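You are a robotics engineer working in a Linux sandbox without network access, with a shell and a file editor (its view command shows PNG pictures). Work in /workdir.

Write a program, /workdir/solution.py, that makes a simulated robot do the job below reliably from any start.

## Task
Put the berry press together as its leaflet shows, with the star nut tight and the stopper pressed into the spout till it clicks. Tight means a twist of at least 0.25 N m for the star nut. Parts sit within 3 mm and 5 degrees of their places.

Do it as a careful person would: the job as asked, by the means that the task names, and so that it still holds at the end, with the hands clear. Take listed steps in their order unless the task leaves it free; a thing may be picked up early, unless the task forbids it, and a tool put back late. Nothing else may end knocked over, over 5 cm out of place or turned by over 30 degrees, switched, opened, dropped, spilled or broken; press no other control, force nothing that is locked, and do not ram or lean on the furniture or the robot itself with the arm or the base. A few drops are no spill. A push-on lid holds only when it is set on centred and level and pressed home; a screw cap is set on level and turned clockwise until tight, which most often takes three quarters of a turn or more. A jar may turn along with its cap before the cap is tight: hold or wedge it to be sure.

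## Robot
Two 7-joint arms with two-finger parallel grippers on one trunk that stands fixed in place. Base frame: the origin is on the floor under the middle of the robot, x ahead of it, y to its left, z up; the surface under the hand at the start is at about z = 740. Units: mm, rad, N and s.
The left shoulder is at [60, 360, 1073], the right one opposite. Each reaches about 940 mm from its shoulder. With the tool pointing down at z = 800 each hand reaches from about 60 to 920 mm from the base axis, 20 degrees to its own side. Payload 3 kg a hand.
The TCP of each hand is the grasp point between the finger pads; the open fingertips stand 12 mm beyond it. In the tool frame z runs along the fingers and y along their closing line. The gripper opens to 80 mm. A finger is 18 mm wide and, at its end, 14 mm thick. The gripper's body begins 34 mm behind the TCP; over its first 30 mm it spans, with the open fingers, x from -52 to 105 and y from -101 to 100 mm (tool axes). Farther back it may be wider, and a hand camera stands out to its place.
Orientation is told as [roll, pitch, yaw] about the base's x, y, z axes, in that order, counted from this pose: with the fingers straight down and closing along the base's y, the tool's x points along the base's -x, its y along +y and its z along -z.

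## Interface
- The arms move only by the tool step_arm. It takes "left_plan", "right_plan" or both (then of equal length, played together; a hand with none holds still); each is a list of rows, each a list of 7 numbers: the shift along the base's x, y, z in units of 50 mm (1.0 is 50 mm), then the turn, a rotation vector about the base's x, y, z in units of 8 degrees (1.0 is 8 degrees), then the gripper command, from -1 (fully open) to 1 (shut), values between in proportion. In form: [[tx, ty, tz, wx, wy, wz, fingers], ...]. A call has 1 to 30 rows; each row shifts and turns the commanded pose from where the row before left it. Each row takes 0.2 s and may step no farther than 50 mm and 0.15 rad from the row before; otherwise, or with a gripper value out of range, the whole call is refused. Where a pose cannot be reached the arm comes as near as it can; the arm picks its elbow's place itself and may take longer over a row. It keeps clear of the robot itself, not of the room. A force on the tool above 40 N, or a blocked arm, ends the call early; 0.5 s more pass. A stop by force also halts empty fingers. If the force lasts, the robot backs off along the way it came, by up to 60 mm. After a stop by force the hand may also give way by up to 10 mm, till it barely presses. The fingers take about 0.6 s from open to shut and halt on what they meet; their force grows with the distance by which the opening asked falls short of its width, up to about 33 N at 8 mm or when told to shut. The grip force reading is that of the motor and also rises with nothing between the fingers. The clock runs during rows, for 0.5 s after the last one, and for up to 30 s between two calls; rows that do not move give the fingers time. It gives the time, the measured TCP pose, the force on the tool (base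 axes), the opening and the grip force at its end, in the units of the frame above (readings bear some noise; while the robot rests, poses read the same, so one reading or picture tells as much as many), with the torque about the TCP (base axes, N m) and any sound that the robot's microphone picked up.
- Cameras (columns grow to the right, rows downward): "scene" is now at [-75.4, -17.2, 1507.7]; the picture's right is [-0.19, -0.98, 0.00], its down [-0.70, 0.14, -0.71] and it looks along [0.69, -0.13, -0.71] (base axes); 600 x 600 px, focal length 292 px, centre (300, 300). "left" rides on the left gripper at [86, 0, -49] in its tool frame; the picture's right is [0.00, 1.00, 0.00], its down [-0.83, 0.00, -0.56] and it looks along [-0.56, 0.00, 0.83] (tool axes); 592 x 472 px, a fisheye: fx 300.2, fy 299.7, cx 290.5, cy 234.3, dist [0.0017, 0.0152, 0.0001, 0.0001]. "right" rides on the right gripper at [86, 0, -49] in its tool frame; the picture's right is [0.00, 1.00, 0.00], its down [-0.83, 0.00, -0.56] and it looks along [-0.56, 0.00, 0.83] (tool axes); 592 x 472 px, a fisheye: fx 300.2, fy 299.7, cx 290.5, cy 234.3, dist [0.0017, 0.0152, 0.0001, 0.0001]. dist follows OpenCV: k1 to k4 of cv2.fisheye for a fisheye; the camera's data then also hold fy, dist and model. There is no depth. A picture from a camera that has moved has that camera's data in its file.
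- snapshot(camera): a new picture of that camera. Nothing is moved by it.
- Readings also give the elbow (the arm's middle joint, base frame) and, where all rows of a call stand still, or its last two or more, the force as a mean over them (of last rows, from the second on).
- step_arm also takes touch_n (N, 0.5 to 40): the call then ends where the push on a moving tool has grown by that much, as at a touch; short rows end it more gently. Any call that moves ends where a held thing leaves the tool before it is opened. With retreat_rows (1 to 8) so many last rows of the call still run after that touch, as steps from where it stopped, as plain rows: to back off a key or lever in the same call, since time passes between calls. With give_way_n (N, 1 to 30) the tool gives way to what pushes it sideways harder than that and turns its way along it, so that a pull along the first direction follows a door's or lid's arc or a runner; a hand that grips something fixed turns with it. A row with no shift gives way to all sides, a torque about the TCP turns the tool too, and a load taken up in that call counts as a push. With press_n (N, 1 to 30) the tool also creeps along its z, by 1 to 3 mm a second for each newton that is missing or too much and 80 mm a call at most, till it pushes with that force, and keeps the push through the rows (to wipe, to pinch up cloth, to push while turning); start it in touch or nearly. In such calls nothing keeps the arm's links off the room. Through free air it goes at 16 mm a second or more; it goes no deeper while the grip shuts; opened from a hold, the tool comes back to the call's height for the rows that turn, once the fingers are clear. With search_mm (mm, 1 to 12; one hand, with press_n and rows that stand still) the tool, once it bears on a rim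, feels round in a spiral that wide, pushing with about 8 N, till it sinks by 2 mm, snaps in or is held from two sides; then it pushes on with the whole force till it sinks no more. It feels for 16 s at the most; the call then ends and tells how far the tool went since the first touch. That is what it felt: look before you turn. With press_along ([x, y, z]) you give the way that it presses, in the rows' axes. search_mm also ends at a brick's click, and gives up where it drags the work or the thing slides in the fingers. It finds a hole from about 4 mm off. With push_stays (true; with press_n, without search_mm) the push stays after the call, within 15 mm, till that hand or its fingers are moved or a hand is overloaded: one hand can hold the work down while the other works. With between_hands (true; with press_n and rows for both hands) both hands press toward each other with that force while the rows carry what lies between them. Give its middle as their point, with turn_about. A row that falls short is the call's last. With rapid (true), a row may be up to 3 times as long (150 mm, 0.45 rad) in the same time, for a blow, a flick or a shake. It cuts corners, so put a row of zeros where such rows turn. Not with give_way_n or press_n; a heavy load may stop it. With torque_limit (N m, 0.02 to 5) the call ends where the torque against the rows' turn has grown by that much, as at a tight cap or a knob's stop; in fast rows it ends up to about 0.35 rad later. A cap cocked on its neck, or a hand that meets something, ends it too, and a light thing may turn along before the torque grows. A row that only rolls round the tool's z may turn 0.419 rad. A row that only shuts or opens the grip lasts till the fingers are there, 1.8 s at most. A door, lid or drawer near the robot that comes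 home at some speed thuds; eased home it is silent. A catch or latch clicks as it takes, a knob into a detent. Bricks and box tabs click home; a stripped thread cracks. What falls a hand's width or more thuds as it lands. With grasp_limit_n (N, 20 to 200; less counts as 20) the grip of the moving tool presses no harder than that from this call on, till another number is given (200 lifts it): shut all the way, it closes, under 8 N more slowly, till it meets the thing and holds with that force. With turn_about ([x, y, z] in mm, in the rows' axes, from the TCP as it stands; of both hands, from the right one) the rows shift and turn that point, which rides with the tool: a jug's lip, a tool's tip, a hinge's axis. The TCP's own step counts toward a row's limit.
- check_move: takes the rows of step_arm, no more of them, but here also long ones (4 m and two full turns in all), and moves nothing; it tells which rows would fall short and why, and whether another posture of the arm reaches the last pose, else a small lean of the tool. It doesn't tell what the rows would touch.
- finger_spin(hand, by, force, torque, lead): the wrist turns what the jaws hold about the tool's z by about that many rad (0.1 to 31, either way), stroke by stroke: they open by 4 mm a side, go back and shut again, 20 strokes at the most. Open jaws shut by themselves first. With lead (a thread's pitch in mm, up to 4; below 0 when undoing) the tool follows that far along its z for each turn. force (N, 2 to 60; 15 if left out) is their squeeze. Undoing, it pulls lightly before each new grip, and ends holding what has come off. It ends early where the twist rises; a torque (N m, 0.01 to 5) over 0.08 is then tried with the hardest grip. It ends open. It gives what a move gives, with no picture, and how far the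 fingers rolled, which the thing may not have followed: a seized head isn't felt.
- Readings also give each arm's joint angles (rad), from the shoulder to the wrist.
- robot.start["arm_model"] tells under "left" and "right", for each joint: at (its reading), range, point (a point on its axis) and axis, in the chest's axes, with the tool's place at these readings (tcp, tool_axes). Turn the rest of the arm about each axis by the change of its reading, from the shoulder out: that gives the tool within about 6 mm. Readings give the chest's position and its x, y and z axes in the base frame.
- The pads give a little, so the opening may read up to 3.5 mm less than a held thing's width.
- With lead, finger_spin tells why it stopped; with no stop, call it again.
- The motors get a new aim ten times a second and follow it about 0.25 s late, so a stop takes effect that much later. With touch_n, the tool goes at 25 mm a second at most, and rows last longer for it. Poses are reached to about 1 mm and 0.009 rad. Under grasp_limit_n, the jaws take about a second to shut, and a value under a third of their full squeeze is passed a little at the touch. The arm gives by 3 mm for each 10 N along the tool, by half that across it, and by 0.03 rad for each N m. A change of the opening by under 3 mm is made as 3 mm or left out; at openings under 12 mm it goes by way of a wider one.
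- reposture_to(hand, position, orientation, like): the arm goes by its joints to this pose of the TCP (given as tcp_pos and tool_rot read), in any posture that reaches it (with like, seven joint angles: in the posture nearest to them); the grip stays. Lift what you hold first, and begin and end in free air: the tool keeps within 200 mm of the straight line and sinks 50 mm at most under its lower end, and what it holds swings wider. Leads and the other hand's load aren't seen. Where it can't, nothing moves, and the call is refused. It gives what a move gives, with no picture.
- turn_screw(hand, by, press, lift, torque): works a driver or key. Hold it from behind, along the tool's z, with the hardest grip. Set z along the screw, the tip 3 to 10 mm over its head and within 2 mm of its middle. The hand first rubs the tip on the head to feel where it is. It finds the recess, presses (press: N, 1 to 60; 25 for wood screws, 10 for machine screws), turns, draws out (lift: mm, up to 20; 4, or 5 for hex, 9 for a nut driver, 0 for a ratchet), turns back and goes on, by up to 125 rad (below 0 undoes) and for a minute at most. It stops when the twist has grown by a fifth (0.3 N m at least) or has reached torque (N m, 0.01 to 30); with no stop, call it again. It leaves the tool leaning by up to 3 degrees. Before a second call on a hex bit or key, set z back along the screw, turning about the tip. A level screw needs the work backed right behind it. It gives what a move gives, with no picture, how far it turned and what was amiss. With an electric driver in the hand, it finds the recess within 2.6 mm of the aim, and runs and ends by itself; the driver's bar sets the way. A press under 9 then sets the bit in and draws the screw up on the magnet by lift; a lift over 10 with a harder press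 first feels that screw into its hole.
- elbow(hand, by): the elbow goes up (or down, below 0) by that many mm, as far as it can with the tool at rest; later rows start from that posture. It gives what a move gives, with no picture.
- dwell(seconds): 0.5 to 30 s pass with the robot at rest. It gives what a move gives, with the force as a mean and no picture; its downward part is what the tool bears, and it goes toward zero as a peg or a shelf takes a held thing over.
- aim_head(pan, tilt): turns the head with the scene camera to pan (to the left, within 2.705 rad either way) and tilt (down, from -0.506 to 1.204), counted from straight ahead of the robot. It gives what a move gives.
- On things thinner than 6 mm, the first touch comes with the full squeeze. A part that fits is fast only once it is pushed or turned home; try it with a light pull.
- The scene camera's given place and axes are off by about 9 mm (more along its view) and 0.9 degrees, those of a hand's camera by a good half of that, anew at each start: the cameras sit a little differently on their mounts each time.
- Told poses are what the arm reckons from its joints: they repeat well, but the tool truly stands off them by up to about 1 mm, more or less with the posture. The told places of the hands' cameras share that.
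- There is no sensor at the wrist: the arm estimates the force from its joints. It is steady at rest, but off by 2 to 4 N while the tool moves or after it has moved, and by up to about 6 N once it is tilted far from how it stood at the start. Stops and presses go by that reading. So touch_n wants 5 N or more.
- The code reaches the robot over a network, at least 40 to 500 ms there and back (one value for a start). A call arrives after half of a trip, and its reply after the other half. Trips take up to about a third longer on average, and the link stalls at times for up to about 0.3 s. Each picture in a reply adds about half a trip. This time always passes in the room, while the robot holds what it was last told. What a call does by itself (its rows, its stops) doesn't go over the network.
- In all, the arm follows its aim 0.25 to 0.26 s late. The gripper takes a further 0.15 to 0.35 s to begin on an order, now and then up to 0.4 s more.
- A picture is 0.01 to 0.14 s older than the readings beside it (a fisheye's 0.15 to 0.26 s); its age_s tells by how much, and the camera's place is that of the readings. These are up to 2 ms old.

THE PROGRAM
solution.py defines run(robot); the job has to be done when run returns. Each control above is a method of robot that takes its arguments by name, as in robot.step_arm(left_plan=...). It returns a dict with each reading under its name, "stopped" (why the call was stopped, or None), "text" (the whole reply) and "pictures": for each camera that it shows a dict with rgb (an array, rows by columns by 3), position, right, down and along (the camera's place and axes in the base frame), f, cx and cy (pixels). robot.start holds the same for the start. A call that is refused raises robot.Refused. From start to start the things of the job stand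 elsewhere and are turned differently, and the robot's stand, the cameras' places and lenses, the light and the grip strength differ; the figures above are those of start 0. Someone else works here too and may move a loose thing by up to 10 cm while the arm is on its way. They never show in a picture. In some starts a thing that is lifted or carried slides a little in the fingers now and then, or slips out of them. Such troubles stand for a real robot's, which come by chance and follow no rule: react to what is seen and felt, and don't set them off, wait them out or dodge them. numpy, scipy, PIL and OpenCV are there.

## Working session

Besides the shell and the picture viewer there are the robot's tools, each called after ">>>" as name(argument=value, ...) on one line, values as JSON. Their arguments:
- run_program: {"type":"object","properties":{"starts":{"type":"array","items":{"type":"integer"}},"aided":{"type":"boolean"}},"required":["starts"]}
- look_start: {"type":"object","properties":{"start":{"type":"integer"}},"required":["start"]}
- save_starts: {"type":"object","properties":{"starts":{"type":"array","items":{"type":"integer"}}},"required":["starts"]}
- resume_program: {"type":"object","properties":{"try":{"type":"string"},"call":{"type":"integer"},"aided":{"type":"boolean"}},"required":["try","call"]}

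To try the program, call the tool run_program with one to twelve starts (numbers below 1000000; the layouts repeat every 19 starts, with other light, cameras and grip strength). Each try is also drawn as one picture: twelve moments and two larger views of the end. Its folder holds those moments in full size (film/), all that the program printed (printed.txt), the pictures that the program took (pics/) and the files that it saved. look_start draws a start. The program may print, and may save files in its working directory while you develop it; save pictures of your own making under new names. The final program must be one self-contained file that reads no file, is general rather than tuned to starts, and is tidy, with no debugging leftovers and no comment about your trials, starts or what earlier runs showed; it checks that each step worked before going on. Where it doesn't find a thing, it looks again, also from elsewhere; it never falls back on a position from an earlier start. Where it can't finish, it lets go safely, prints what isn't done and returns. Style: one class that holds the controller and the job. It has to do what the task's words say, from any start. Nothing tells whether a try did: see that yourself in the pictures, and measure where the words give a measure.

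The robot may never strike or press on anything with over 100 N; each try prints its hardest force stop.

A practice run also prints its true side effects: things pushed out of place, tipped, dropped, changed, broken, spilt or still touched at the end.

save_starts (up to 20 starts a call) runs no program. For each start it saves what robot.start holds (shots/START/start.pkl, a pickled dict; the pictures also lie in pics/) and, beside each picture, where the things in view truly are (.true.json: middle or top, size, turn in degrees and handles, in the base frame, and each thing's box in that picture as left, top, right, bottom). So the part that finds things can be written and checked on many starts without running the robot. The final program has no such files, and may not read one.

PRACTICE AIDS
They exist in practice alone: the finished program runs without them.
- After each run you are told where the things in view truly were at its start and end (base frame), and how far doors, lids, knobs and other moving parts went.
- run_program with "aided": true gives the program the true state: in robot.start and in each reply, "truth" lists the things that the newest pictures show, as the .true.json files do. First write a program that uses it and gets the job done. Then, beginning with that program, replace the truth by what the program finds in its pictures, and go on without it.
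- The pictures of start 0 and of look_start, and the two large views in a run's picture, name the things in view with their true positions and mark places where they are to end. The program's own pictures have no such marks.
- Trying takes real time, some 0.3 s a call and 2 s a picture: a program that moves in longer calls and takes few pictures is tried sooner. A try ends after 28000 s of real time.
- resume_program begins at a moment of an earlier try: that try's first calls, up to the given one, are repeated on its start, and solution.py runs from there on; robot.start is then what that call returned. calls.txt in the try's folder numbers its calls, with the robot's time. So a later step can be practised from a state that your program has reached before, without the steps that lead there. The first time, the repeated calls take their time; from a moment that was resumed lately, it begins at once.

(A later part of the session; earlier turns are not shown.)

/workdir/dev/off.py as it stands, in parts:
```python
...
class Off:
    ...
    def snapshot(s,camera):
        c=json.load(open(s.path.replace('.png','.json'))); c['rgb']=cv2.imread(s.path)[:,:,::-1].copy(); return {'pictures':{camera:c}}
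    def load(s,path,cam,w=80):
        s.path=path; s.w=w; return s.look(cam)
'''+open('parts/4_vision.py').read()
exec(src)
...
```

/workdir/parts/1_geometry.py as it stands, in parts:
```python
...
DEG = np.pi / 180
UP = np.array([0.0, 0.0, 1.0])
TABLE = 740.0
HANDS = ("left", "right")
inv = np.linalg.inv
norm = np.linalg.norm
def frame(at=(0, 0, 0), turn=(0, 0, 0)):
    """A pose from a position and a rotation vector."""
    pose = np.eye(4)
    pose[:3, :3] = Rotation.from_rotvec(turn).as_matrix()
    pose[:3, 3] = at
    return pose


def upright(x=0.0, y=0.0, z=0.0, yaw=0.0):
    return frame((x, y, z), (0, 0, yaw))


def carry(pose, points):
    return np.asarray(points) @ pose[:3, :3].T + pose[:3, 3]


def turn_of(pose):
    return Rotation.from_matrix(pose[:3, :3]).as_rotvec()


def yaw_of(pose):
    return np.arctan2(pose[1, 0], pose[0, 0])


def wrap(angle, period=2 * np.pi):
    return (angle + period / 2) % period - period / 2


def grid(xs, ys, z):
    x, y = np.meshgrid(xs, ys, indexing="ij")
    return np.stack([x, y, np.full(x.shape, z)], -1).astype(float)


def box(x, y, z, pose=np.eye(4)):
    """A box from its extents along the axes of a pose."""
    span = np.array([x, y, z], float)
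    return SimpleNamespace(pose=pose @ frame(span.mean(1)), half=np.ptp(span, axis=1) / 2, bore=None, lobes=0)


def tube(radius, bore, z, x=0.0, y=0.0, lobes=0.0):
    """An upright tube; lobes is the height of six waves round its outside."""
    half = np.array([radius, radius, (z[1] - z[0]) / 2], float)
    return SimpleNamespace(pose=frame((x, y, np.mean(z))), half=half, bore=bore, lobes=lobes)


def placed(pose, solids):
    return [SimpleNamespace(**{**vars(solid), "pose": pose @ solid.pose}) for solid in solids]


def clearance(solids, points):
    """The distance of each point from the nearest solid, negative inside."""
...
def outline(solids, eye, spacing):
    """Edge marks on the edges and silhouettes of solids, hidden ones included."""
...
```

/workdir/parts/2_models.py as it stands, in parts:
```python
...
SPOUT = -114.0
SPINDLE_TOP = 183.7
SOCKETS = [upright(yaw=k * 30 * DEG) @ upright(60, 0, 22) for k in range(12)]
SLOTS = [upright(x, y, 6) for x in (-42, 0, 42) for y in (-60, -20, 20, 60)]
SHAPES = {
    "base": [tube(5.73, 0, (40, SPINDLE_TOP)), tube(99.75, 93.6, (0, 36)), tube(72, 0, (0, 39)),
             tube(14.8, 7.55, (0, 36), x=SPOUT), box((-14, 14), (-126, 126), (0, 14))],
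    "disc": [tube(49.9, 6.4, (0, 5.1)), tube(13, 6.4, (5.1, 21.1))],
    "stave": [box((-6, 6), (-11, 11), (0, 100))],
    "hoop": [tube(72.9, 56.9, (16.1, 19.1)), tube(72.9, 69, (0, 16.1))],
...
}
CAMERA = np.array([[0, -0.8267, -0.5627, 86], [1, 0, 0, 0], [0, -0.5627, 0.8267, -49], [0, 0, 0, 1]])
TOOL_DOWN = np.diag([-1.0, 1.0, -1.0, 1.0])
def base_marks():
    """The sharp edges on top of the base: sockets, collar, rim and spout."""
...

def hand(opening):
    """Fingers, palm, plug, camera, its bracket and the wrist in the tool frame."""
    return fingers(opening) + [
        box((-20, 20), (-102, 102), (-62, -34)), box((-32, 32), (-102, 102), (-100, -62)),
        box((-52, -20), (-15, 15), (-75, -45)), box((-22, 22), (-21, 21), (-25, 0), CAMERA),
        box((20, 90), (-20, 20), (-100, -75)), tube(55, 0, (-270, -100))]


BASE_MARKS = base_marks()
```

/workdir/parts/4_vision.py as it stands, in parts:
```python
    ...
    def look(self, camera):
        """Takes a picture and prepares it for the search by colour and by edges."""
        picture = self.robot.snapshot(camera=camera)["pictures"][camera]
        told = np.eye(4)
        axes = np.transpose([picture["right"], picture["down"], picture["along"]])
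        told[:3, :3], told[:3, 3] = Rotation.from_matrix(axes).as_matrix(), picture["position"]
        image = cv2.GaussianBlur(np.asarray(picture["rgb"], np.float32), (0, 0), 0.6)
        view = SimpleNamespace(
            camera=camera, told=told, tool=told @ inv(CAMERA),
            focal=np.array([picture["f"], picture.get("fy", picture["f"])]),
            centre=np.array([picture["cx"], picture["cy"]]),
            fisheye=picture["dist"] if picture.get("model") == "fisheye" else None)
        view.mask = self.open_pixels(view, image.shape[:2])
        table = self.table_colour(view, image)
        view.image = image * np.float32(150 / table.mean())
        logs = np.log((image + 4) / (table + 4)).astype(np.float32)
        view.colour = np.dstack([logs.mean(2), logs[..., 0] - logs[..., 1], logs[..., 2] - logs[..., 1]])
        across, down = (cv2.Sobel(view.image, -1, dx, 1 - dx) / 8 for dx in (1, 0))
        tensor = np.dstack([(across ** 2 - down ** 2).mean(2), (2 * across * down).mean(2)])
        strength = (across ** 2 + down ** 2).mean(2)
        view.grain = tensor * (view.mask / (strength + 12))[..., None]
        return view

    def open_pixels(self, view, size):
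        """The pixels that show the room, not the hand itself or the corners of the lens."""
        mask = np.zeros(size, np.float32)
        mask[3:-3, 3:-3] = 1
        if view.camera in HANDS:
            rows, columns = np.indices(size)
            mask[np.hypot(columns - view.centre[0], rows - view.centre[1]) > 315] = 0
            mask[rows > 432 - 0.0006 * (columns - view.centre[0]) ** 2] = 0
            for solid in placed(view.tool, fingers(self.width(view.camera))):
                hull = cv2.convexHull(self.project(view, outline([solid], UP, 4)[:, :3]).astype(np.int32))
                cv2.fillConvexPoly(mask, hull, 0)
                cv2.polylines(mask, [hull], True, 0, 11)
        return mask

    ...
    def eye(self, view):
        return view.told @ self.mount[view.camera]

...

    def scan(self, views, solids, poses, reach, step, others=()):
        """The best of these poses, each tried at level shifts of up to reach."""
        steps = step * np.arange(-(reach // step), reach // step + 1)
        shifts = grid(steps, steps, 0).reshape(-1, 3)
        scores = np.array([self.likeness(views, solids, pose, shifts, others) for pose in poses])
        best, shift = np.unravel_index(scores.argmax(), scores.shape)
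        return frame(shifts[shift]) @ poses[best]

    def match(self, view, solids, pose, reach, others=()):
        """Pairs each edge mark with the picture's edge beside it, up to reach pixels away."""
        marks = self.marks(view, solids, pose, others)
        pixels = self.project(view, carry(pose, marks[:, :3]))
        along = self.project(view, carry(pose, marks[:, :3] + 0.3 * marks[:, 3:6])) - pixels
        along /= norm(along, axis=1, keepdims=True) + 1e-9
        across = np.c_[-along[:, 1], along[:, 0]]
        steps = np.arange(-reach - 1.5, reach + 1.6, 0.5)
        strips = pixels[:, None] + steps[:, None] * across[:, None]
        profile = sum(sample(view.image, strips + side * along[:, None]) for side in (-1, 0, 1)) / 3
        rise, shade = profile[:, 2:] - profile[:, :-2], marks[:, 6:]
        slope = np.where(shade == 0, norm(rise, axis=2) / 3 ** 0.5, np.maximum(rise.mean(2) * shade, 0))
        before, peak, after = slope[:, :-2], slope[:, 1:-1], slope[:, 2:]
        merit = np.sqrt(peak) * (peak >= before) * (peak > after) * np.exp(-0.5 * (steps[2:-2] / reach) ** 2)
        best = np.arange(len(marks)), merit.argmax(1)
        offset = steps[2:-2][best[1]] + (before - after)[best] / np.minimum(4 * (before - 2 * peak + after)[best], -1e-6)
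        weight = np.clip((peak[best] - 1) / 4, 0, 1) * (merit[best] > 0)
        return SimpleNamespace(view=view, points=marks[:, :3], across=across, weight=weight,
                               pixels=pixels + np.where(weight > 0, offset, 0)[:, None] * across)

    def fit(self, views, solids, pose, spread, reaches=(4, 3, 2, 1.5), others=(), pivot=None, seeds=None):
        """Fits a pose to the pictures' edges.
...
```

View /workdir/view/a.png

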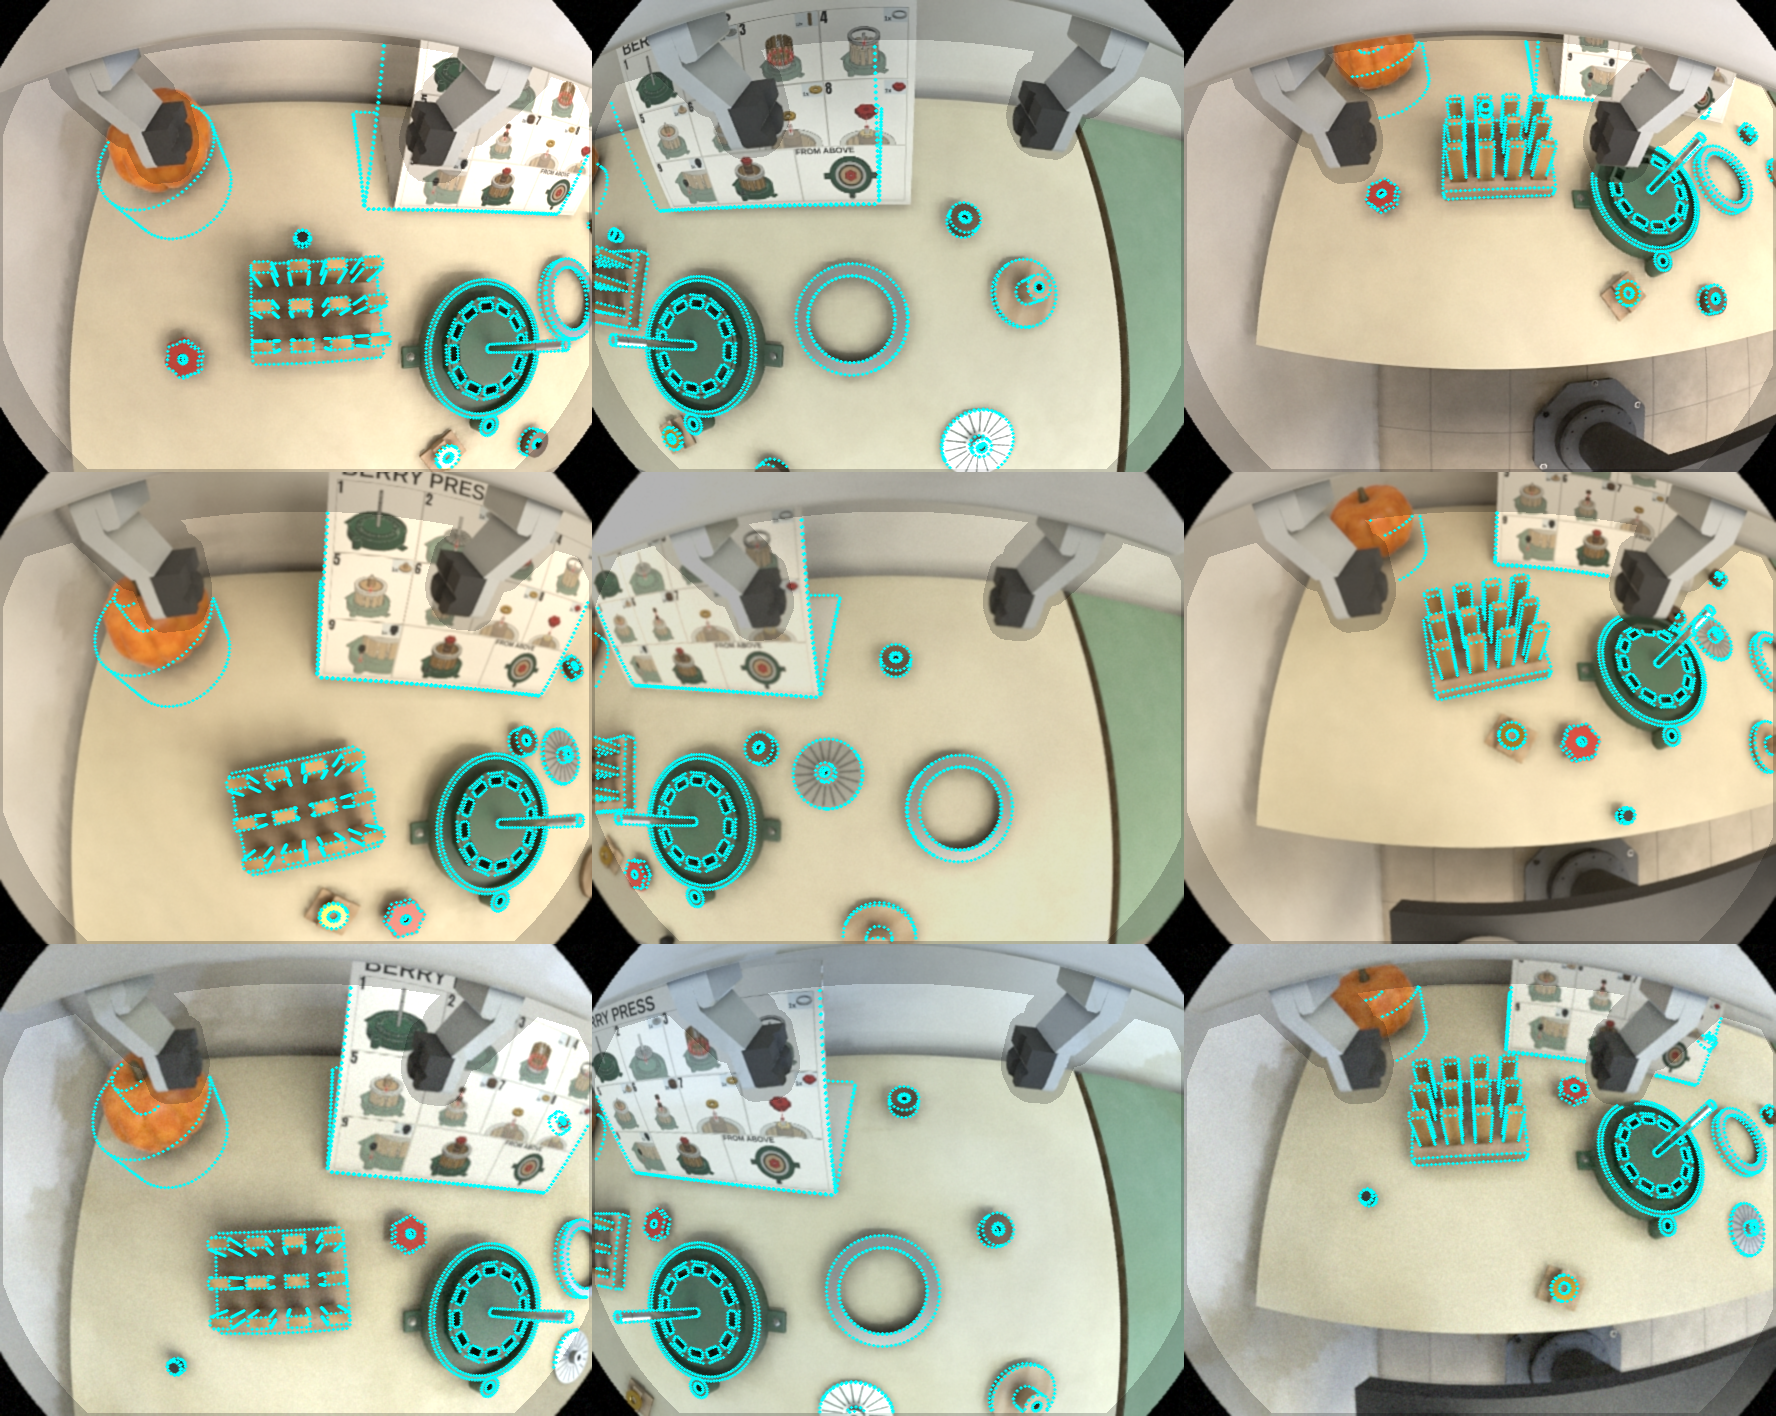

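```bash
cd /workdir
python3 - <<'E'
p='parts/1_geometry.py'; s=open(p).read()
s=s.replace('''def yaw_of(pose):
    return np.arctan2(pose[1, 0], pose[0, 0])
''','''def yaw_of(pose):
    """The part of a pose's turn that is about the vertical."""
    return np.arctan2(pose[1, 0] - pose[0, 1], pose[0, 0] + pose[1, 1])


def tilt_of(pose):
    return np.arccos(np.clip(pose[2, 2], -1, 1))


def raised(pose, by):
    return frame(by * UP) @ pose


def at_least(pose, z):
    return raised(pose, max(0.0, z - pose[2, 3]))


def apart(one, other):
    return norm(one[:3, 3] - other[:3, 3])
''')
s=s.replace('''def box(x''','''def lattice(step, x=0, y=0, z=0):
    """Shifts in even steps, up to x, y and z either way."""
    axes = [step * np.arange(-(span // step), span // step + 1) for span in (x, y, z)]
    return np.stack(np.meshgrid(*axes, indexing="ij"), -1).reshape(-1, 3)


def box(x''')
open(p,'w').write(s)

p='parts/2_models.py'; s=open(p).read()
s=s.replace('''CAMERA = np''','''# Height of the TCP over a thing's foot, its distance from the thing's axis, width held, opening before.
GRIPS = {
    "disc": (22, 0, 26, 44), "stave": (102, 0, 22, 26.5), "hoop": (23, 65, 16, 34), "plunger": (52, 0, 34, 52),
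    "spacer": (20, 0, 46, 64), "washer": (9.6, 0, 36, 52), "nut": (22, 0, 54, 72), "stopper": (25, 0, 22, 40),
}
# The table, the walls behind it and to its left, in the frame of the base that is bolted to it.
ROOM = [box((-250, 445), (-635, 1500), (-40, 0)), box((465, 600), (-1500, 1500), (0, 900)),
        box((-900, 600), (690, 800), (0, 900))]
SHOULDERS = {"left": np.array([60, 360, 1073]), "right": np.array([60, -360, 1073])}
WRIST_MIDDLE, WRIST_SPAN = -0.785, 2.86
CAMERA = np''')
s=s.replace("(-635, 1500)","(-1500, 635)")
s=s.replace('''def hand(opening)''','''def gripper(opening)''')
s=s.replace('''BASE_MARKS = base_marks()
''','''def skin(solids, spacing=12):
    """Points along the edges of solids."""
    return outline(solids, 1e3 * UP, spacing)[:, :3]


def tool_at(at, yaw=0.0, pitch=0.0):
    """A tool pose with the fingers down; a pitch points them forward, away from the camera."""
    return upright(*at, yaw) @ frame(turn=(0, -pitch, 0)) @ TOOL_DOWN


def winding(hand, tool):
    """The tool's yaw as the wrist has to wind for it, and the last joint's angle from its middle."""
    x, y, _ = carry(tool, -210 * UP) - SHOULDERS[hand]
    twist = wrap(yaw_of(tool @ TOOL_DOWN) - np.arctan2(y, x) - WRIST_MIDDLE)
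    return twist + WRIST_MIDDLE + np.arctan2(y, x), twist


def in_reach(hand, tool):
    way = carry(tool, -210 * UP) - SHOULDERS[hand]
    along = way @ tool[:3, 2]
    span = np.hypot(along, norm(way - along * tool[:3, 2]) - 88)
    return 180 < span < 700 and abs(winding(hand, tool)[1]) < WRIST_SPAN - 0.07


def between(hand, start, end, stride):
    """Poses along a straight line, with the wrist turning the way that its range allows."""
    ends = []
    for tool in (start, end):
        yaw = winding(hand, tool)[0]
        ends.append(np.r_[tool[:3, 3], yaw, turn_of(upright(yaw=-yaw) @ tool @ TOOL_DOWN)])
    way = ends[1] - ends[0]
    count = int(max(1, np.ceil(norm(way[:3]) / stride), np.ceil((abs(way[3]) + norm(way[4:])) / 0.14)))
    return [upright(*value[:4]) @ frame(turn=value[4:]) @ TOOL_DOWN for value in np.linspace(*ends, count + 1)[1:]]


BASE_MARKS = base_marks()
''')
open(p,'w').write(s)

p='parts/4_vision.py'; s=open(p).read()
s=s.replace('''        picture = self.robot.snapshot(camera=camera)["pictures"][camera]
''','''        self.send("dwell", seconds=0.5)
        picture = self.robot.snapshot(camera=camera)["pictures"][camera]
''')
s=s.replace('''        view.mask = self.open_pixels''','''        if camera in HANDS:
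            self.follow(camera, view.tool, 0.5)
        view.mask = self.open_pixels''')
a=s.index('    def scan('); b=s.index('    def match(')
s=s[:a]+'''    def scan(self, views, solids, poses, shifts, others=()):
        """The one of these poses, at any of these shifts, that the pictures' edges follow best."""
        scores = np.array([self.likeness(views, solids, pose, shifts, others) for pose in poses])
        best, shift = np.unravel_index(scores.argmax(), scores.shape)
        return frame(shifts[shift]) @ poses[best]

'''+s[b:]
s=s.replace("outline([solid], UP, 4)[:, :3]","skin([solid], 4)")
open(p,'w').write(s)
E
cat > parts/3_motion.py <<'E'
class BerryPress:
    """The controller and the job. A step that goes wrong raises RuntimeError and is tried again."""

    def __init__(self, robot):
        self.robot = robot
        self.state = robot.start
        self.sounds = []
        self.aim = {hand: self.tool(hand) for hand in HANDS}
        self.opening = dict.fromkeys(HANDS, 80.0)
        self.mount = {camera: np.eye(4) for camera in (*HANDS, "scene")}
        self.light = {camera: np.full(3, 150.0) for camera in self.mount}
        self.bench = upright(550, 0, TABLE)
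        self.base = {}
        self.things = []
        self.load = None

    # ------------------------------------------------------------------ moving

    def tool(self, hand):
        turn = Rotation.from_euler("xyz", self.state[hand + "_tool_rot"]).as_rotvec()
        return frame(self.state[hand + "_tcp_pos"], turn) @ TOOL_DOWN

    def width(self, hand):
        return self.state[hand + "_gripper_width"]

    def send(self, control, **arguments):
        self.state = getattr(self.robot, control)(**arguments)
        self.sounds += [text for text in self.state["text"].splitlines() if text.startswith("heard")]

    def follow(self, hand, measured, share=1.0):
        """Draws the record of the commanded pose toward a measured one."""
        change = inv(self.aim[hand]) @ measured
        self.aim[hand] = self.aim[hand] @ frame(share * change[:3, 3], share * turn_of(change))

    def play(self, hand, poses, **options):
        """Sends the tool through poses, a row each. Tells whether it got through without a stop."""
        for first in range(0, len(poses), 30):
            rows = []
            for pose in poses[first:first + 30]:
                shift, turn = pose[:3, 3] - self.aim[hand][:3, 3], turn_of(pose @ inv(self.aim[hand]))
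                rows.append([float(value) for value in (*shift / 50, *turn / (8 * DEG), 1 - self.opening[hand] / 40)])
                self.aim[hand] = pose
            self.send("step_arm", **{hand + "_plan": rows}, **options)
            if self.state["stopped"]:
                self.follow(hand, self.tool(hand))
            self.check_load()
            if self.state["stopped"]:
                return False
        return True

    def check_load(self):
        if self.load and self.width(self.load.hand) < 0.6 * GRIPS[self.load.thing.name][2]:
            thing, self.load = self.load.thing, None
            raise RuntimeError(f"the {thing.name} slipped out of the fingers")

    def path(self, hand, corners, stride=40):
        corners = [self.aim[hand], *corners]
        return [pose for start, end in zip(corners, corners[1:]) if not np.allclose(start, end)
                for pose in between(hand, start, end, stride)]

    def move(self, hand, *corners, stride=40):
        """Goes through free air along straight lines."""
        if not self.play(hand, self.path(hand, corners, stride) + [corners[-1]]):
            raise RuntimeError(f"the {hand} arm was stopped on its way: {self.state['stopped']}")
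        if apart(self.tool(hand), corners[-1]) > 10:
            self.send("dwell", seconds=0.5)
            self.follow(hand, self.tool(hand))
            if apart(self.aim[hand], corners[-1]) > 10:
                raise RuntimeError(f"the {hand} arm fell short of its aim")

    def feel(self, hand, goal, speed, touch):
        """Goes to a pose at speed mm/s. Tells whether it got there without a push of touch newtons."""
        return self.play(hand, self.path(hand, [goal], speed / 5), touch_n=touch)

    def grip(self, hand, opening):
        self.opening[hand] = opening
        self.play(hand, [self.aim[hand]])

    def obstacles(self, *but):
        things = [thing for thing in self.things if not any(thing is other for other in but)]
        return [solid for thing in things for solid in placed(thing.pose, SHAPES[thing.name])]

    def travel(self, hand, goal):
        """Goes to a pose over whatever stands between, clear above the loose parts."""
        points, carried = skin(gripper(max(self.opening[hand], self.width(hand))), 20), None
        if self.load and self.load.hand == hand:
            carried = self.load.thing
            points = np.r_[points, carry(self.load.pose, skin(SHAPES[carried.name]))]
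        solids = self.obstacles(carried) + placed(raised(self.bench, 45), ROOM)
        for height in range(800, 1200, 15):
            start, end = at_least(self.aim[hand], height), at_least(goal, height)
            swept = np.array([carry(pose, points) for pose in [start, *between(hand, start, end, 12)]])
            if clearance(solids, swept).min() > 14:
                break
        self.move(hand, start, end, goal)

    def park(self, hand):
        rest = tool_at((360, 380 * np.sign(SHOULDERS[hand][1]), 1120))
        if apart(self.aim[hand], rest) > 20:
            self.travel(hand, rest)

    def use(self, hand):
        """Gets the other hand out of the way."""
        self.park(HANDS[hand == "left"])

    def view_of(self, hand, point, distance, yaw=0.0, pitch=0.0):
        """A picture with this point in its middle."""
        turn = tool_at((0, 0, 0), yaw, pitch)
        self.use(hand)
        self.travel(hand, frame(point - carry(turn @ CAMERA, distance * UP)) @ turn)
        return self.look(hand)

E
cat > parts/5_survey.py <<'E'
    def find(self, views, thing, centre, reach):
        """Looks for a standing part round centre. Notes its pose and tells whether it is there."""
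        solids, others = SHAPES[thing.name], self.obstacles(thing)
        floor, lobed = frame(centre)[2, 3], thing.name == "nut"
        best, barred = 0.14, self.obstacles(thing, *self.named("block"))
        for spot, tint in self.spots(views, thing.name, solids, centre, reach, 3, barred):
            near = sorted(views, key=lambda view: norm(view.told[:3, 3] - spot))[:2]
            step = max(0.8, norm(near[0].told[:3, 3] - spot) / 280)
            poses = [upright(*spot[:2], floor, yaw * DEG) for yaw in range(0, 60, 8 if lobed else 60)]
            pose = self.scan(near, solids, poses, lattice(step, 14, 14), others)
            pose = self.fit(near, solids, pose, (3, 3, 0, 0, 0, 5 * lobed), (3, 2, 1.5), others)
            likeness = self.likeness(near, solids, pose, others=others)[0]
            if likeness > 0.35 and likeness * tint > best:
                best, found = likeness * tint, pose
        if best > 0.14:
            thing.pose = found
        return best > 0.14

    # ------------------------------------------------------------------ getting to know the table

    def add(self, name, pose):
        self.things.append(SimpleNamespace(name=name, pose=pose, seated=False, slot=None))
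        return self.things[-1]

    def named(self, name):
        return [thing for thing in self.things if thing.name == name]

    def loose(self, name):
        return [thing for thing in self.named(name) if not thing.seated]

    def forget(self, thing):
        self.things = [other for other in self.things if other is not thing]

    def spot_base(self, view, reach):
        spots = self.spots([view], "base", [tube(99, 0, (0, 36))], self.bench[:3, 3], reach, 1)
        if not spots or spots[0][1] < 0.25:
            raise RuntimeError("the base of the press is not in sight")
        return spots[0][0]

    def see_base(self, view):
        """The pose of the empty base as one picture shows it."""
        spot = self.spot_base(view, (190, 190))
        poses = [upright(*spot, yaw * DEG) for yaw in range(-12, 13, 3)]
        pose = self.scan([view], SHAPES["base"], poses, lattice(2, 12, 12))
        return self.fit([view], SHAPES["base"], pose, (10, 10, 10, 1, 1, 3))

    def table_views(self, hand):
        """Two pictures that cover this hand's half of the table."""
        side = 270 * np.sign(SHOULDERS[hand][1])
        return [self.view_of(hand, carry(self.bench, (x, side, 0)), 434, pitch=-15 * DEG) for x in (-45, 195)]

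    def calibrate(self, hand, views):
        """Fits the base's pose and the camera's mount to pictures of the base from several sides."""
        self.bench = frame(self.spot_base(views[0], (190, 190)))
        middle = self.bench[:3, 3] + 40 * UP
        yaws = (55, -120, 0) if hand == "left" else (90, -90, 0)
        views = views + [self.view_of(hand, middle, 290, yaw * DEG) for yaw in yaws]
        self.travel(hand, tool_at(middle + (-95, 0, 95)))
        views.append(self.look(hand))
        seeds = [self.see_base(view) for view in views]
        start = upright(*seeds[-1][:2, 3], TABLE, yaw_of(seeds[-1]))
        pose = self.fit(views, SHAPES["base"], start, (30, 30, 0, 0, 0, 5), (2, 5, 4, 3, 2, 1.5, 1.5), seeds=seeds)
        if np.median([self.likeness([view], SHAPES["base"], pose) for view in views]) < 0.55:
            raise RuntimeError("the pictures of the base do not agree")
        self.base[hand] = self.bench = self.named("base")[0].pose = pose

    def get_ready(self):
        for hand in HANDS:
            self.move(hand, at_least(self.aim[hand], 1080))
            self.park(hand)
        self.things = []
        self.bench = frame(self.spot_base(self.look("scene"), (400, 500)))
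        self.add("base", self.bench)
        views = []
        for hand in HANDS:
            views += self.table_views(hand)
            self.calibrate(hand, views[-2:])
        self.find_furniture(views)
        self.find_parts(views)

    def whole_table(self, z=0.0):
        return carry(self.bench, (95, 0, z)), (345, 630)

    def find_furniture(self, views):
        """Finds the leaflet, the pumpkin and the rack with its staves."""
        poses = [self.bench @ upright(225, 0, 0, yaw * DEG) for yaw in range(-10, 11, 2)]
        leaflet = self.scan(views, SHAPES["leaflet"], poses, lattice(3, 45, 135), self.obstacles())
        self.add("leaflet", self.fit(views, SHAPES["leaflet"], leaflet, (5, 5, 0, 0, 0, 2)))
        for spot, _ in self.spots(views, "pumpkin", SHAPES["pumpkin"], *self.whole_table(), 1, self.obstacles()):
            self.add("pumpkin", frame(spot))
        spots = self.spots(views, "stave", [tube(80, 0, (0, 70))], *self.whole_table(), 1, self.obstacles())
        if not spots:
            raise RuntimeError("the staves are not in sight")
        near = sorted(views, key=lambda view: norm(view.told[:3, 3] - spots[0][0]))[:2]
        tops = SHAPES["rack"] + [box((-6, 6), (-11, 11), (99, 100), slot) for slot in SLOTS]
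        poses = [upright(*spots[0][0], yaw * DEG) for yaw in range(-90, 90, 4)]
        rack = self.add("rack", self.scan(near, tops, poses, lattice(3, 42, 42)))
        for slot in SLOTS:
            self.add("stave", rack.pose @ slot).slot = slot
        self.see_rack(near, 0)

    def see_rack(self, views, reach):
        """Refines the pose of the rack and the staves in it."""
        rack, staves = self.named("rack")[0], [stave for stave in self.named("stave") if stave.slot is not None]
        solids = SHAPES["rack"] + [solid for stave in staves for solid in placed(stave.slot, SHAPES["stave"])]
        others = self.obstacles(rack, *staves)
        pose = self.scan(views, solids, [rack.pose], lattice(1, reach, reach), others)
        pose = self.fit(views, solids, pose, (3, 3, 0, 0, 0, 3), (3, 2, 1.5), others)
        if self.likeness(views, solids, pose, others=others)[0] < 0.3:
            raise RuntimeError("the rack is not where it was")
        rack.pose = pose
        for stave in staves:
            stave.pose = pose @ stave.slot

    def find_parts(self, views):
        """Finds anew the parts that are still to be fitted."""
        wanted = {"hoop": 1, "disc": 1, "plunger": 1, "nut": 1, "spacer": 2, "washer": 1, "stopper": 1}
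        self.things = [thing for thing in self.things if thing.seated or thing.name not in (*wanted, "block")]
        for name, count in wanted.items():
            for _ in range(count - len(self.named(name))):
                thing = self.add(name, self.bench)
                if not self.find(views, thing, *self.whole_table(14.6 * (name == "washer"))):
                    self.forget(thing)
        for washer in self.loose("washer"):
            self.see_block(views, washer)

    def see_block(self, views, washer):
        """Finds how the block under the washer is turned."""
        self.things = [thing for thing in self.things if thing.name != "block"]
        poses = [upright(*washer.pose[:2, 3], TABLE, yaw * DEG) for yaw in range(-90, 90, 4)]
        self.add("block", self.scan(views, SHAPES["block"], poses, lattice(1, 2, 2), self.obstacles()))

E
cat > parts/6_handling.py <<'E'
    # ------------------------------------------------------------------ handling

    def room_for(self, tool, opening, *but):
        """How far the hand stays from everything at this pose."""
        points = carry(tool, skin(gripper(opening), 8))
        return min(clearance(self.obstacles(*but), points).min(), clearance(placed(self.bench, ROOM), points).min() + 5)

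    def plan_grip(self, thing, pitches, hands=HANDS):
        """The hand and tool pose that take a thing best, or None."""
        height, offset, _, opening = GRIPS[thing.name]
        yaws, beneath = np.arange(0, 360, 15) * DEG, []
        if thing.name == "washer" and thing.pose[2, 3] > TABLE + 8:
            beneath = self.named("block")
            yaws = yaw_of(beneath[0].pose) + np.array([0, -8, 8, 180, 172, 188]) * DEG
        options = []
        for hand in hands:
            for yaw in yaws:
                for pitch in pitches:
                    tool = upright(*thing.pose[:3, 3], yaw) @ tool_at((0, -offset, height), 0, pitch * DEG)
                    if in_reach(hand, tool) and in_reach(hand, raised(tool, 60)):
                        room = self.room_for(tool, opening, thing, *beneath)
                        cost = (norm(tool[:3, 3] - SHOULDERS[hand]) / 30 + 3 * abs(winding(hand, tool)[1] - 0.7)
                                + abs(pitch) / 3 - 2 * min(room, 20))
                        options += [(cost, hand, tool)] if room > 4 else []
        return min(options, key=lambda option: option[0])[1:] if options else None

    def approach(self, thing, pitches):
        """Hovers over a thing and looks at it there, following it if it has been moved."""
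        for _ in range(4):
            plan = self.plan_grip(thing, pitches)
            if not plan:
                return None
            (hand, tool), before = plan, thing.pose
            self.use(hand)
            self.opening[hand] = GRIPS[thing.name][3]
            self.travel(hand, at_least(raised(tool, 32), TABLE + 75))
            if not (self.find([self.look(hand)], thing, before[:3, 3], (90, 90))
                    or self.find([self.view_of(hand, before[:3, 3], 300, winding(hand, tool)[0], -15 * DEG)],
                                 thing, before[:3, 3], (220, 220))):
                raise RuntimeError(f"the {thing.name} is not where it was")
            if apart(before, thing.pose) < 6:
                return hand, frame(thing.pose[:3, 3] - before[:3, 3]) @ tool
            if thing.name == "washer":
                self.see_block([self.look(hand)], thing)
        raise RuntimeError(f"the {thing.name} does not stay in place")

    def grasp(self, hand, thing, tool):
        """Comes down on a thing, shuts the fingers and notes how it lies in them."""
        width = GRIPS[thing.name][2]
        self.move(hand, raised(tool, 24), stride=10)
        if not self.feel(hand, tool, 12, 8) and apart(self.aim[hand], tool) > 2:
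            raise RuntimeError(f"the hand met something over the {thing.name}")
        self.grip(hand, 0)
        if abs(self.width(hand) + 0.8 - width) > 3:
            raise RuntimeError(f"the fingers missed the {thing.name}")
        view = self.look(hand)
        pose = view.tool @ inv(tool) @ thing.pose
        pose = upright(*pose[:2, 3], thing.pose[2, 3], yaw_of(pose))
        pose = self.fit([view], SHAPES[thing.name], pose, (1, 1, 0, 0, 0, 2 * (thing.name in ("nut", "stave"))),
                        others=self.obstacles(thing))
        self.load = SimpleNamespace(hand=hand, thing=thing, pose=inv(view.tool) @ pose, bias=np.eye(4))
        self.load.bias = inv(self.see_load(view)) @ self.load.pose
        thing.slot = None

    def see_load(self, view):
        """The pose of the held thing in the tool frame, as this picture shows it."""
        solids, others = SHAPES[self.load.thing.name], self.obstacles(self.load.thing)
        pose = view.tool @ self.load.pose @ inv(self.load.bias)
        pose = self.fit([view], solids, pose, (2, 0.7, 2, 1.5, 3, 0), (4, 3, 2, 1.5, 1.5), others, view.tool)
        if self.likeness([view], solids, pose, others=others)[0] < 0.3:
            raise RuntimeError(f"the {self.load.thing.name} has shifted in the fingers")
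        return inv(view.tool) @ pose @ self.load.bias

    def take(self, name, pitch=0):
        """Picks up a part with the tool at this pitch, first fetching it nearer if need be."""
        if not self.loose(name):
            raise RuntimeError(f"the {name} is not in sight")
        thing = min(self.loose(name), key=lambda thing: apart(thing.pose, self.bench))
        for _ in range(3):
            found = self.approach(thing, [pitch])
            if found:
                self.grasp(found[0], thing, found[1])
                return found[0]
            found = self.approach(thing, [0, 10, 20, -15, -25, -35, -42])
            if not found:
                break
            self.grasp(found[0], thing, found[1])
            self.put_down()
        raise RuntimeError(f"no hand can get at the {name}")

    def release(self):
        load, self.load = self.load, None
        self.grip(load.hand, GRIPS[load.thing.name][3])
        return load.thing

    def put_down(self):
        """Sets the held thing down on a free place of the table."""
        hand, thing = self.load.hand, self.load.thing
        now = self.aim[hand] @ self.load.pose
        places = carry(self.bench, grid(range(-160, 200, 30), range(-480, 481, 30), 0).reshape(-1, 3))
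        room = clearance(self.obstacles(thing), places + 3 * UP) - max(solid.half[0] for solid in SHAPES[thing.name])
        cost = norm(places - now[:3, 3], axis=1) / 8 - np.minimum(room, 110)
        cost += np.abs(norm(places - SHOULDERS[hand], axis=1) - 600) / 6
        for place in places[np.argsort(cost)[:40]]:
            for turn in (0, 45, -45, 90, -90, 180):
                pose = upright(*place, yaw_of(now) + turn * DEG)
                tool = pose @ inv(self.load.pose)
                if in_reach(hand, tool) and self.room_for(tool, GRIPS[thing.name][3], thing) > 8:
                    self.travel(hand, raised(tool, 10))
                    self.feel(hand, tool, 8, 6)
                    self.release().pose = pose
                    self.move(hand, raised(self.aim[hand], 60))
                    return
        raise RuntimeError(f"there is no room to put the {thing.name} down")

    def present(self, seats, lift):
        """Brings the held thing over its seat, of which seats lists the turns, the best first.

        Returns the seat chosen and the picture taken there, by which the grip is measured anew.
        """
        hand, thing = self.load.hand, self.load.thing
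        seats = [seat for seat in seats if in_reach(hand, raised(seat, lift) @ inv(self.load.pose))]
        if not seats:
            raise RuntimeError(f"the {hand} hand cannot reach the place of the {thing.name}")
        self.travel(hand, raised(seats[0], lift) @ inv(self.load.pose))
        view = self.look(hand)
        self.load.pose = self.see_load(view)
        return seats[0], view

    def turned(self, pose, yaws):
        """A round part's seat, turned so that the tool that holds the part comes to these yaws."""
        held = yaw_of(inv(self.load.pose) @ TOOL_DOWN)
        return [pose @ upright(yaw=yaw * DEG - held) for yaw in yaws]

    def tool_for(self, pose):
        """The tool pose that brings the held thing to this pose."""
        return pose @ inv(self.load.pose)

    def enter(self, mouth, depth, touch):
        """Lowers the held thing from just over a mouth into it, feeling about if it lands on the rim."""
        hand = self.load.hand
        shifts = [0, *(1.3 * np.exp(1j * k * np.pi / 3) for k in (0, 3, 1, 4, 2, 5)),
                  *(2.6 * np.exp(1j * k * np.pi / 5) for k in range(10))]
        for shift in shifts:
            tool = frame((shift.real, shift.imag, 0)) @ self.tool_for(mouth)
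            self.move(hand, raised(tool, 3), stride=6)
            if self.feel(hand, raised(tool, -depth), 7, touch) or self.aim[hand][2, 3] < tool[2, 3] - 3.5:
                return
            self.move(hand, at_least(self.aim[hand], tool[2, 3] + 3))
        raise RuntimeError(f"the {self.load.thing.name} does not go into its place")

    def sits(self, view, thing, seat):
        """Tells whether the picture shows the thing in its seat, and notes it if so."""
        solids, others = SHAPES[thing.name], self.obstacles(thing)
        poses = [seat @ upright(yaw=yaw * DEG) for yaw in range(0, 60, 5 if thing.name == "nut" else 60)]
        pose = self.scan([view], solids, poses, lattice(1, 1, 1, 2), others)
        pose = self.fit([view], solids, pose, (0.7, 0.7, 2, 1, 1, 0), (3, 2, 1.5), others)
        thing.pose = seat
        thing.seated = (apart(pose, seat) < 2.5 and tilt_of(pose) < 3 * DEG
                        and self.likeness([view], solids, pose, others=others)[0] > 0.3)
        return thing.seated

    def confirm(self, hand, thing, seat):
        if not self.sits(self.look(hand), thing, seat):
            raise RuntimeError(f"the {thing.name} does not sit in its place")

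E
cat > parts/7_job.py <<'E'
    # ------------------------------------------------------------------ the job

    def onto_spindle(self, name):
        hand = self.take(name)
        top, _ = self.present(self.turned(raised(self.base[hand], SPINDLE_TOP), (0, -30, 30)), 8)
        self.enter(top, 8, 11)
        return hand, top

    def slide_on(self, name, height):
        """Threads a part on the spindle, lowers it as far as the palm allows and lets it slide home."""
        hand, top = self.onto_spindle(name)
        seat = raised(top, height - SPINDLE_TOP)
        lowest = max(self.tool_for(seat)[2, 3] + 4 * (name == "washer") + 1, top[2, 3] - 30)
        self.feel(hand, raised(self.aim[hand], lowest - self.aim[hand][2, 3]), 15, 12)
        self.confirm(hand, self.release(), seat)

    def take_stave(self):
        rack = self.named("rack")[0]
        options = []
        for hand in HANDS:
            if all(in_reach(hand, tool_at(carry(self.bench @ socket, 130 * UP))) for socket in SOCKETS):
                for stave in self.loose("stave"):
                    for yaw in (0, np.pi):
                        grip = upright(yaw=yaw) @ tool_at((-1, 0, GRIPS["stave"][0]))
                        if stave.slot is not None and in_reach(hand, stave.pose @ grip):
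                            cost = (200 * abs(winding(hand, stave.pose @ grip)[1] - 0.7) + 3 * (inv(grip) @ inv(stave.slot))[0, 3]
                                    + norm(rack.pose[:3, 3] - SHOULDERS[hand]) + apart(stave.pose, self.bench) / 2)
                            options.append((cost, hand, stave, grip))
        if not options:
            raise RuntimeError("no stave is in reach")
        _, hand, stave, grip = min(options, key=lambda option: option[0])
        self.use(hand)
        self.opening[hand] = GRIPS["stave"][3]
        self.travel(hand, raised(stave.pose @ grip, 30))
        self.see_rack([self.look(hand)], 4)
        self.grasp(hand, stave, stave.pose @ grip)
        return hand

    def set_stave(self, number):
        """Starts a stave in its socket and lets it down the last bit, as the fingers do not fit between staves."""
        hand = self.take_stave()
        seat = self.base[hand] @ SOCKETS[number]
        seats = sorted((seat, seat @ upright(yaw=np.pi)), key=lambda seat: -apart(self.tool_for(seat) @ CAMERA, self.bench))
        outside = in_reach(hand, self.tool_for(seats[0]))
        seat, _ = self.present(seats[not outside:], 26 if outside else 100)
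        self.enter(raised(seat, 18), 6.5, 9)
        stave = self.release()
        if not outside:
            self.move(hand, raised(self.aim[hand], 80))
        self.confirm(hand, stave, seat)

    def set_hoop(self):
        """Brings the hoop down till the palm nears the spindle and lets it settle on the staves."""
        hand = self.take("hoop")
        seat, _ = self.present(self.turned(raised(self.base[hand], 106), (0, -30, 30, 180)), 40)
        tool = self.tool_for(seat)
        self.feel(hand, at_least(tool, TABLE + SPINDLE_TOP - 31.5), 12, 8)
        self.confirm(hand, self.release(), seat)

    def screw_nut(self):
        hand, top = self.onto_spindle("nut")
        self.feel(hand, raised(self.aim[hand], -10), 5, 6)
        nut, self.load = self.load.thing, None
        for _ in range(8):
            self.send("finger_spin", hand=hand, by=31, force=20, torque=0.5, lead=1.75)
            self.follow(hand, self.tool(hand))
            self.opening[hand] = GRIPS["nut"][3]
            if self.state["stopped"]:
                break
        if "twist" not in (self.state["stopped"] or ""):
            raise RuntimeError("the nut does not get tight")
        self.confirm(hand, nut, raised(self.base[hand], 162))

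    def press_stopper(self):
        """Stands the stopper in the spout and presses on its top, leaning out to clear the hoop."""
        hand = self.take("stopper", 20)
        seat, _ = self.present(self.turned(self.base[hand] @ upright(SPOUT, 0, 25), (0, -10, 10)), 18)
        self.enter(raised(seat, 11), 7, 7)
        stopper = self.release()
        self.move(hand, raised(self.aim[hand], 28), stride=10)
        self.grip(hand, 0)
        tips = self.base[hand] @ tool_at((SPOUT + 4.4, 0, 66), 0, 20 * DEG)
        self.move(hand, raised(tips, 8), stride=10)
        self.feel(hand, raised(tips, -2), 5, 5)
        self.sounds = []
        for _ in range(16):
            if not self.play(hand, [raised(self.aim[hand], -1)]) or self.sounds:
                break
        self.move(hand, raised(tips, 15), stride=5)
        if not any("snap" in sound or "click" in sound for sound in self.sounds[-1:]):
            raise RuntimeError("the stopper did not click")
        self.opening[hand] = GRIPS["stopper"][3]
        self.move(hand, raised(tips, 25), stride=5)
        self.confirm(hand, stopper, seat)

    def steps(self):
        return [
            ("finding the parts", self.get_ready),
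            ("the drain disc", lambda: self.slide_on("disc", 40)),
            *((f"stave {count + 1}", lambda count=count: self.set_stave(count)) for count in range(12)),
            ("the hoop", self.set_hoop),
            ("the plunger", lambda: self.slide_on("plunger", 61)),
            ("the first spacer", lambda: self.slide_on("spacer", 113)),
            ("the second spacer", lambda: self.slide_on("spacer", 135)),
            ("the washer", lambda: self.slide_on("washer", 157)),
            ("the star nut", self.screw_nut),
            ("the stopper", self.press_stopper),
        ]

    def assemble(self):
        for label, step in self.steps():
            try:
                step()
            except RuntimeError as trouble:
                print(f"{label}: {trouble}")
                for camera in (*HANDS, "scene"):
                    self.look(camera)
                return
        for hand in HANDS:
            self.park(hand)
        print("The press is put together.")


def run(robot):
    BerryPress(robot).assemble()
E
cat > dev/dbg.py <<'E'


class Logged:
    def __init__(s, robot):
        s.r = robot; s.start = robot.start; s.Refused = robot.Refused; s.log = [('start', {}, {k: v for k, v in robot.start.items() if k != 'pictures'})]
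    def __getattr__(s, name):
        def call(**kw):
            try: r = getattr(s.r, name)(**kw)
            except s.Refused as e:
                s.log.append((name, kw, {'refused': str(e)})); raise
            q = {k: v for k, v in r.items() if k != 'pictures'}
            if name == 'snapshot': q['pictures'] = {c: {k: v for k, v in p.items() if k != 'rgb'} for c, p in r['pictures'].items()}
            s.log.append((name, kw, q)); return r
        return call


def run(robot):
    import pickle
    robot = Logged(robot)
    try: BerryPress(robot).assemble()
    finally: pickle.dump(robot.log, open('log.pkl', 'wb'))
E
cat > dev/mk.sh <<'E'
#!/bin/sh
cd /workdir; cat parts/[1-9]_*.py > solution.py
[ "$1" = final ] || cat dev/dbg.py >> solution.py
python3 -m py_compile solution.py && rm -rf __pycache__
E
chmod +x dev/mk.sh; dev/mk.sh; ls runs/009_start0/pics | head -8
```

```text
000_left.json
000_left.png
000_right.json
000_right.png
000_scene.json
000_scene.png
030_left.json
030_left.png
```

>>> run_program(starts=[0])

```text
start 0: the program ran to its end; ended at 329 s after 177 calls; force stops 0; side effects: bp stave0 is still touched; picture: runs/017_start0/film.png
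truly, at the start (base frame, mm): oak stave middle [639.0, 258.0, 796.0], turned -98.0 degrees; oak stave middle [633.0, 219.0, 796.0], turned -98.0 degrees; oak stave middle [627.0, 179.0, 796.0], turned -98.0 degrees; oak stave middle [622.0, 140.0, 796.0], turned -98.0 degrees; oak stave middle [681.0, 252.0, 796.0], turned -98.0 degrees; oak stave middle [675.0, 213.0, 796.0], turned -98.0 degrees; oak stave middle [669.0, 173.0, 796.0], turned -98.0 degrees; oak stave middle [663.0, 133.0, 796.0], turned -98.0 degrees; oak stave middle [722.0, 246.0, 796.0], turned -98.0 degrees; oak stave middle [716.0, 207.0, 796.0], turned -98.0 degrees; oak stave middle [710.0, 167.0, 796.0], turned -98.0 degrees; oak stave middle [705.0, 127.0, 796.0], turned -98.0 degrees; drain disc middle [462.0, -237.0, 750.0], turned 135.0 degrees; beech plunger middle [441.0, -451.0, 766.0], turned 154.0 degrees; basket hoop middle [663.0, -254.0, 749.0], turned 119.0 degrees; walnut spacer middle [665.0, -433.0, 751.0], turned -83.0 degrees
truly, at the end (base frame, mm): oak stave middle [561.0, 5.0, 834.0], turned 180.0 degrees; oak stave middle [590.0, -8.0, 812.0], turned 150.0 degrees; oak stave middle [612.0, -30.0, 812.0], turned 120.0 degrees; oak stave middle [620.0, -60.0, 812.0], turned 90.0 degrees; oak stave middle [681.0, 252.0, 796.0], turned -98.0 degrees; oak stave middle [675.0, 213.0, 796.0], turned -98.0 degrees; oak stave middle [669.0, 173.0, 796.0], turned -98.0 degrees; oak stave middle [663.0, 133.0, 796.0], turned -98.0 degrees; oak stave middle [722.0, 246.0, 796.0], turned -98.0 degrees; oak stave middle [716.0, 207.0, 796.0], turned -98.0 degrees; oak stave middle [710.0, 167.0, 796.0], turned -98.0 degrees; oak stave middle [705.0, 127.0, 796.0], turned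 -98.0 degrees; drain disc middle [560.0, -60.0, 790.0], turned 120.0 degrees; beech plunger middle [441.0, -451.0, 766.0], turned 154.0 degrees; basket hoop middle [663.0, -254.0, 749.0], turned 119.0 degrees; walnut spacer middle [665.0, -433.0, 751.0], turned -83.0 degrees
stave 4: the stave does not go into its place
```

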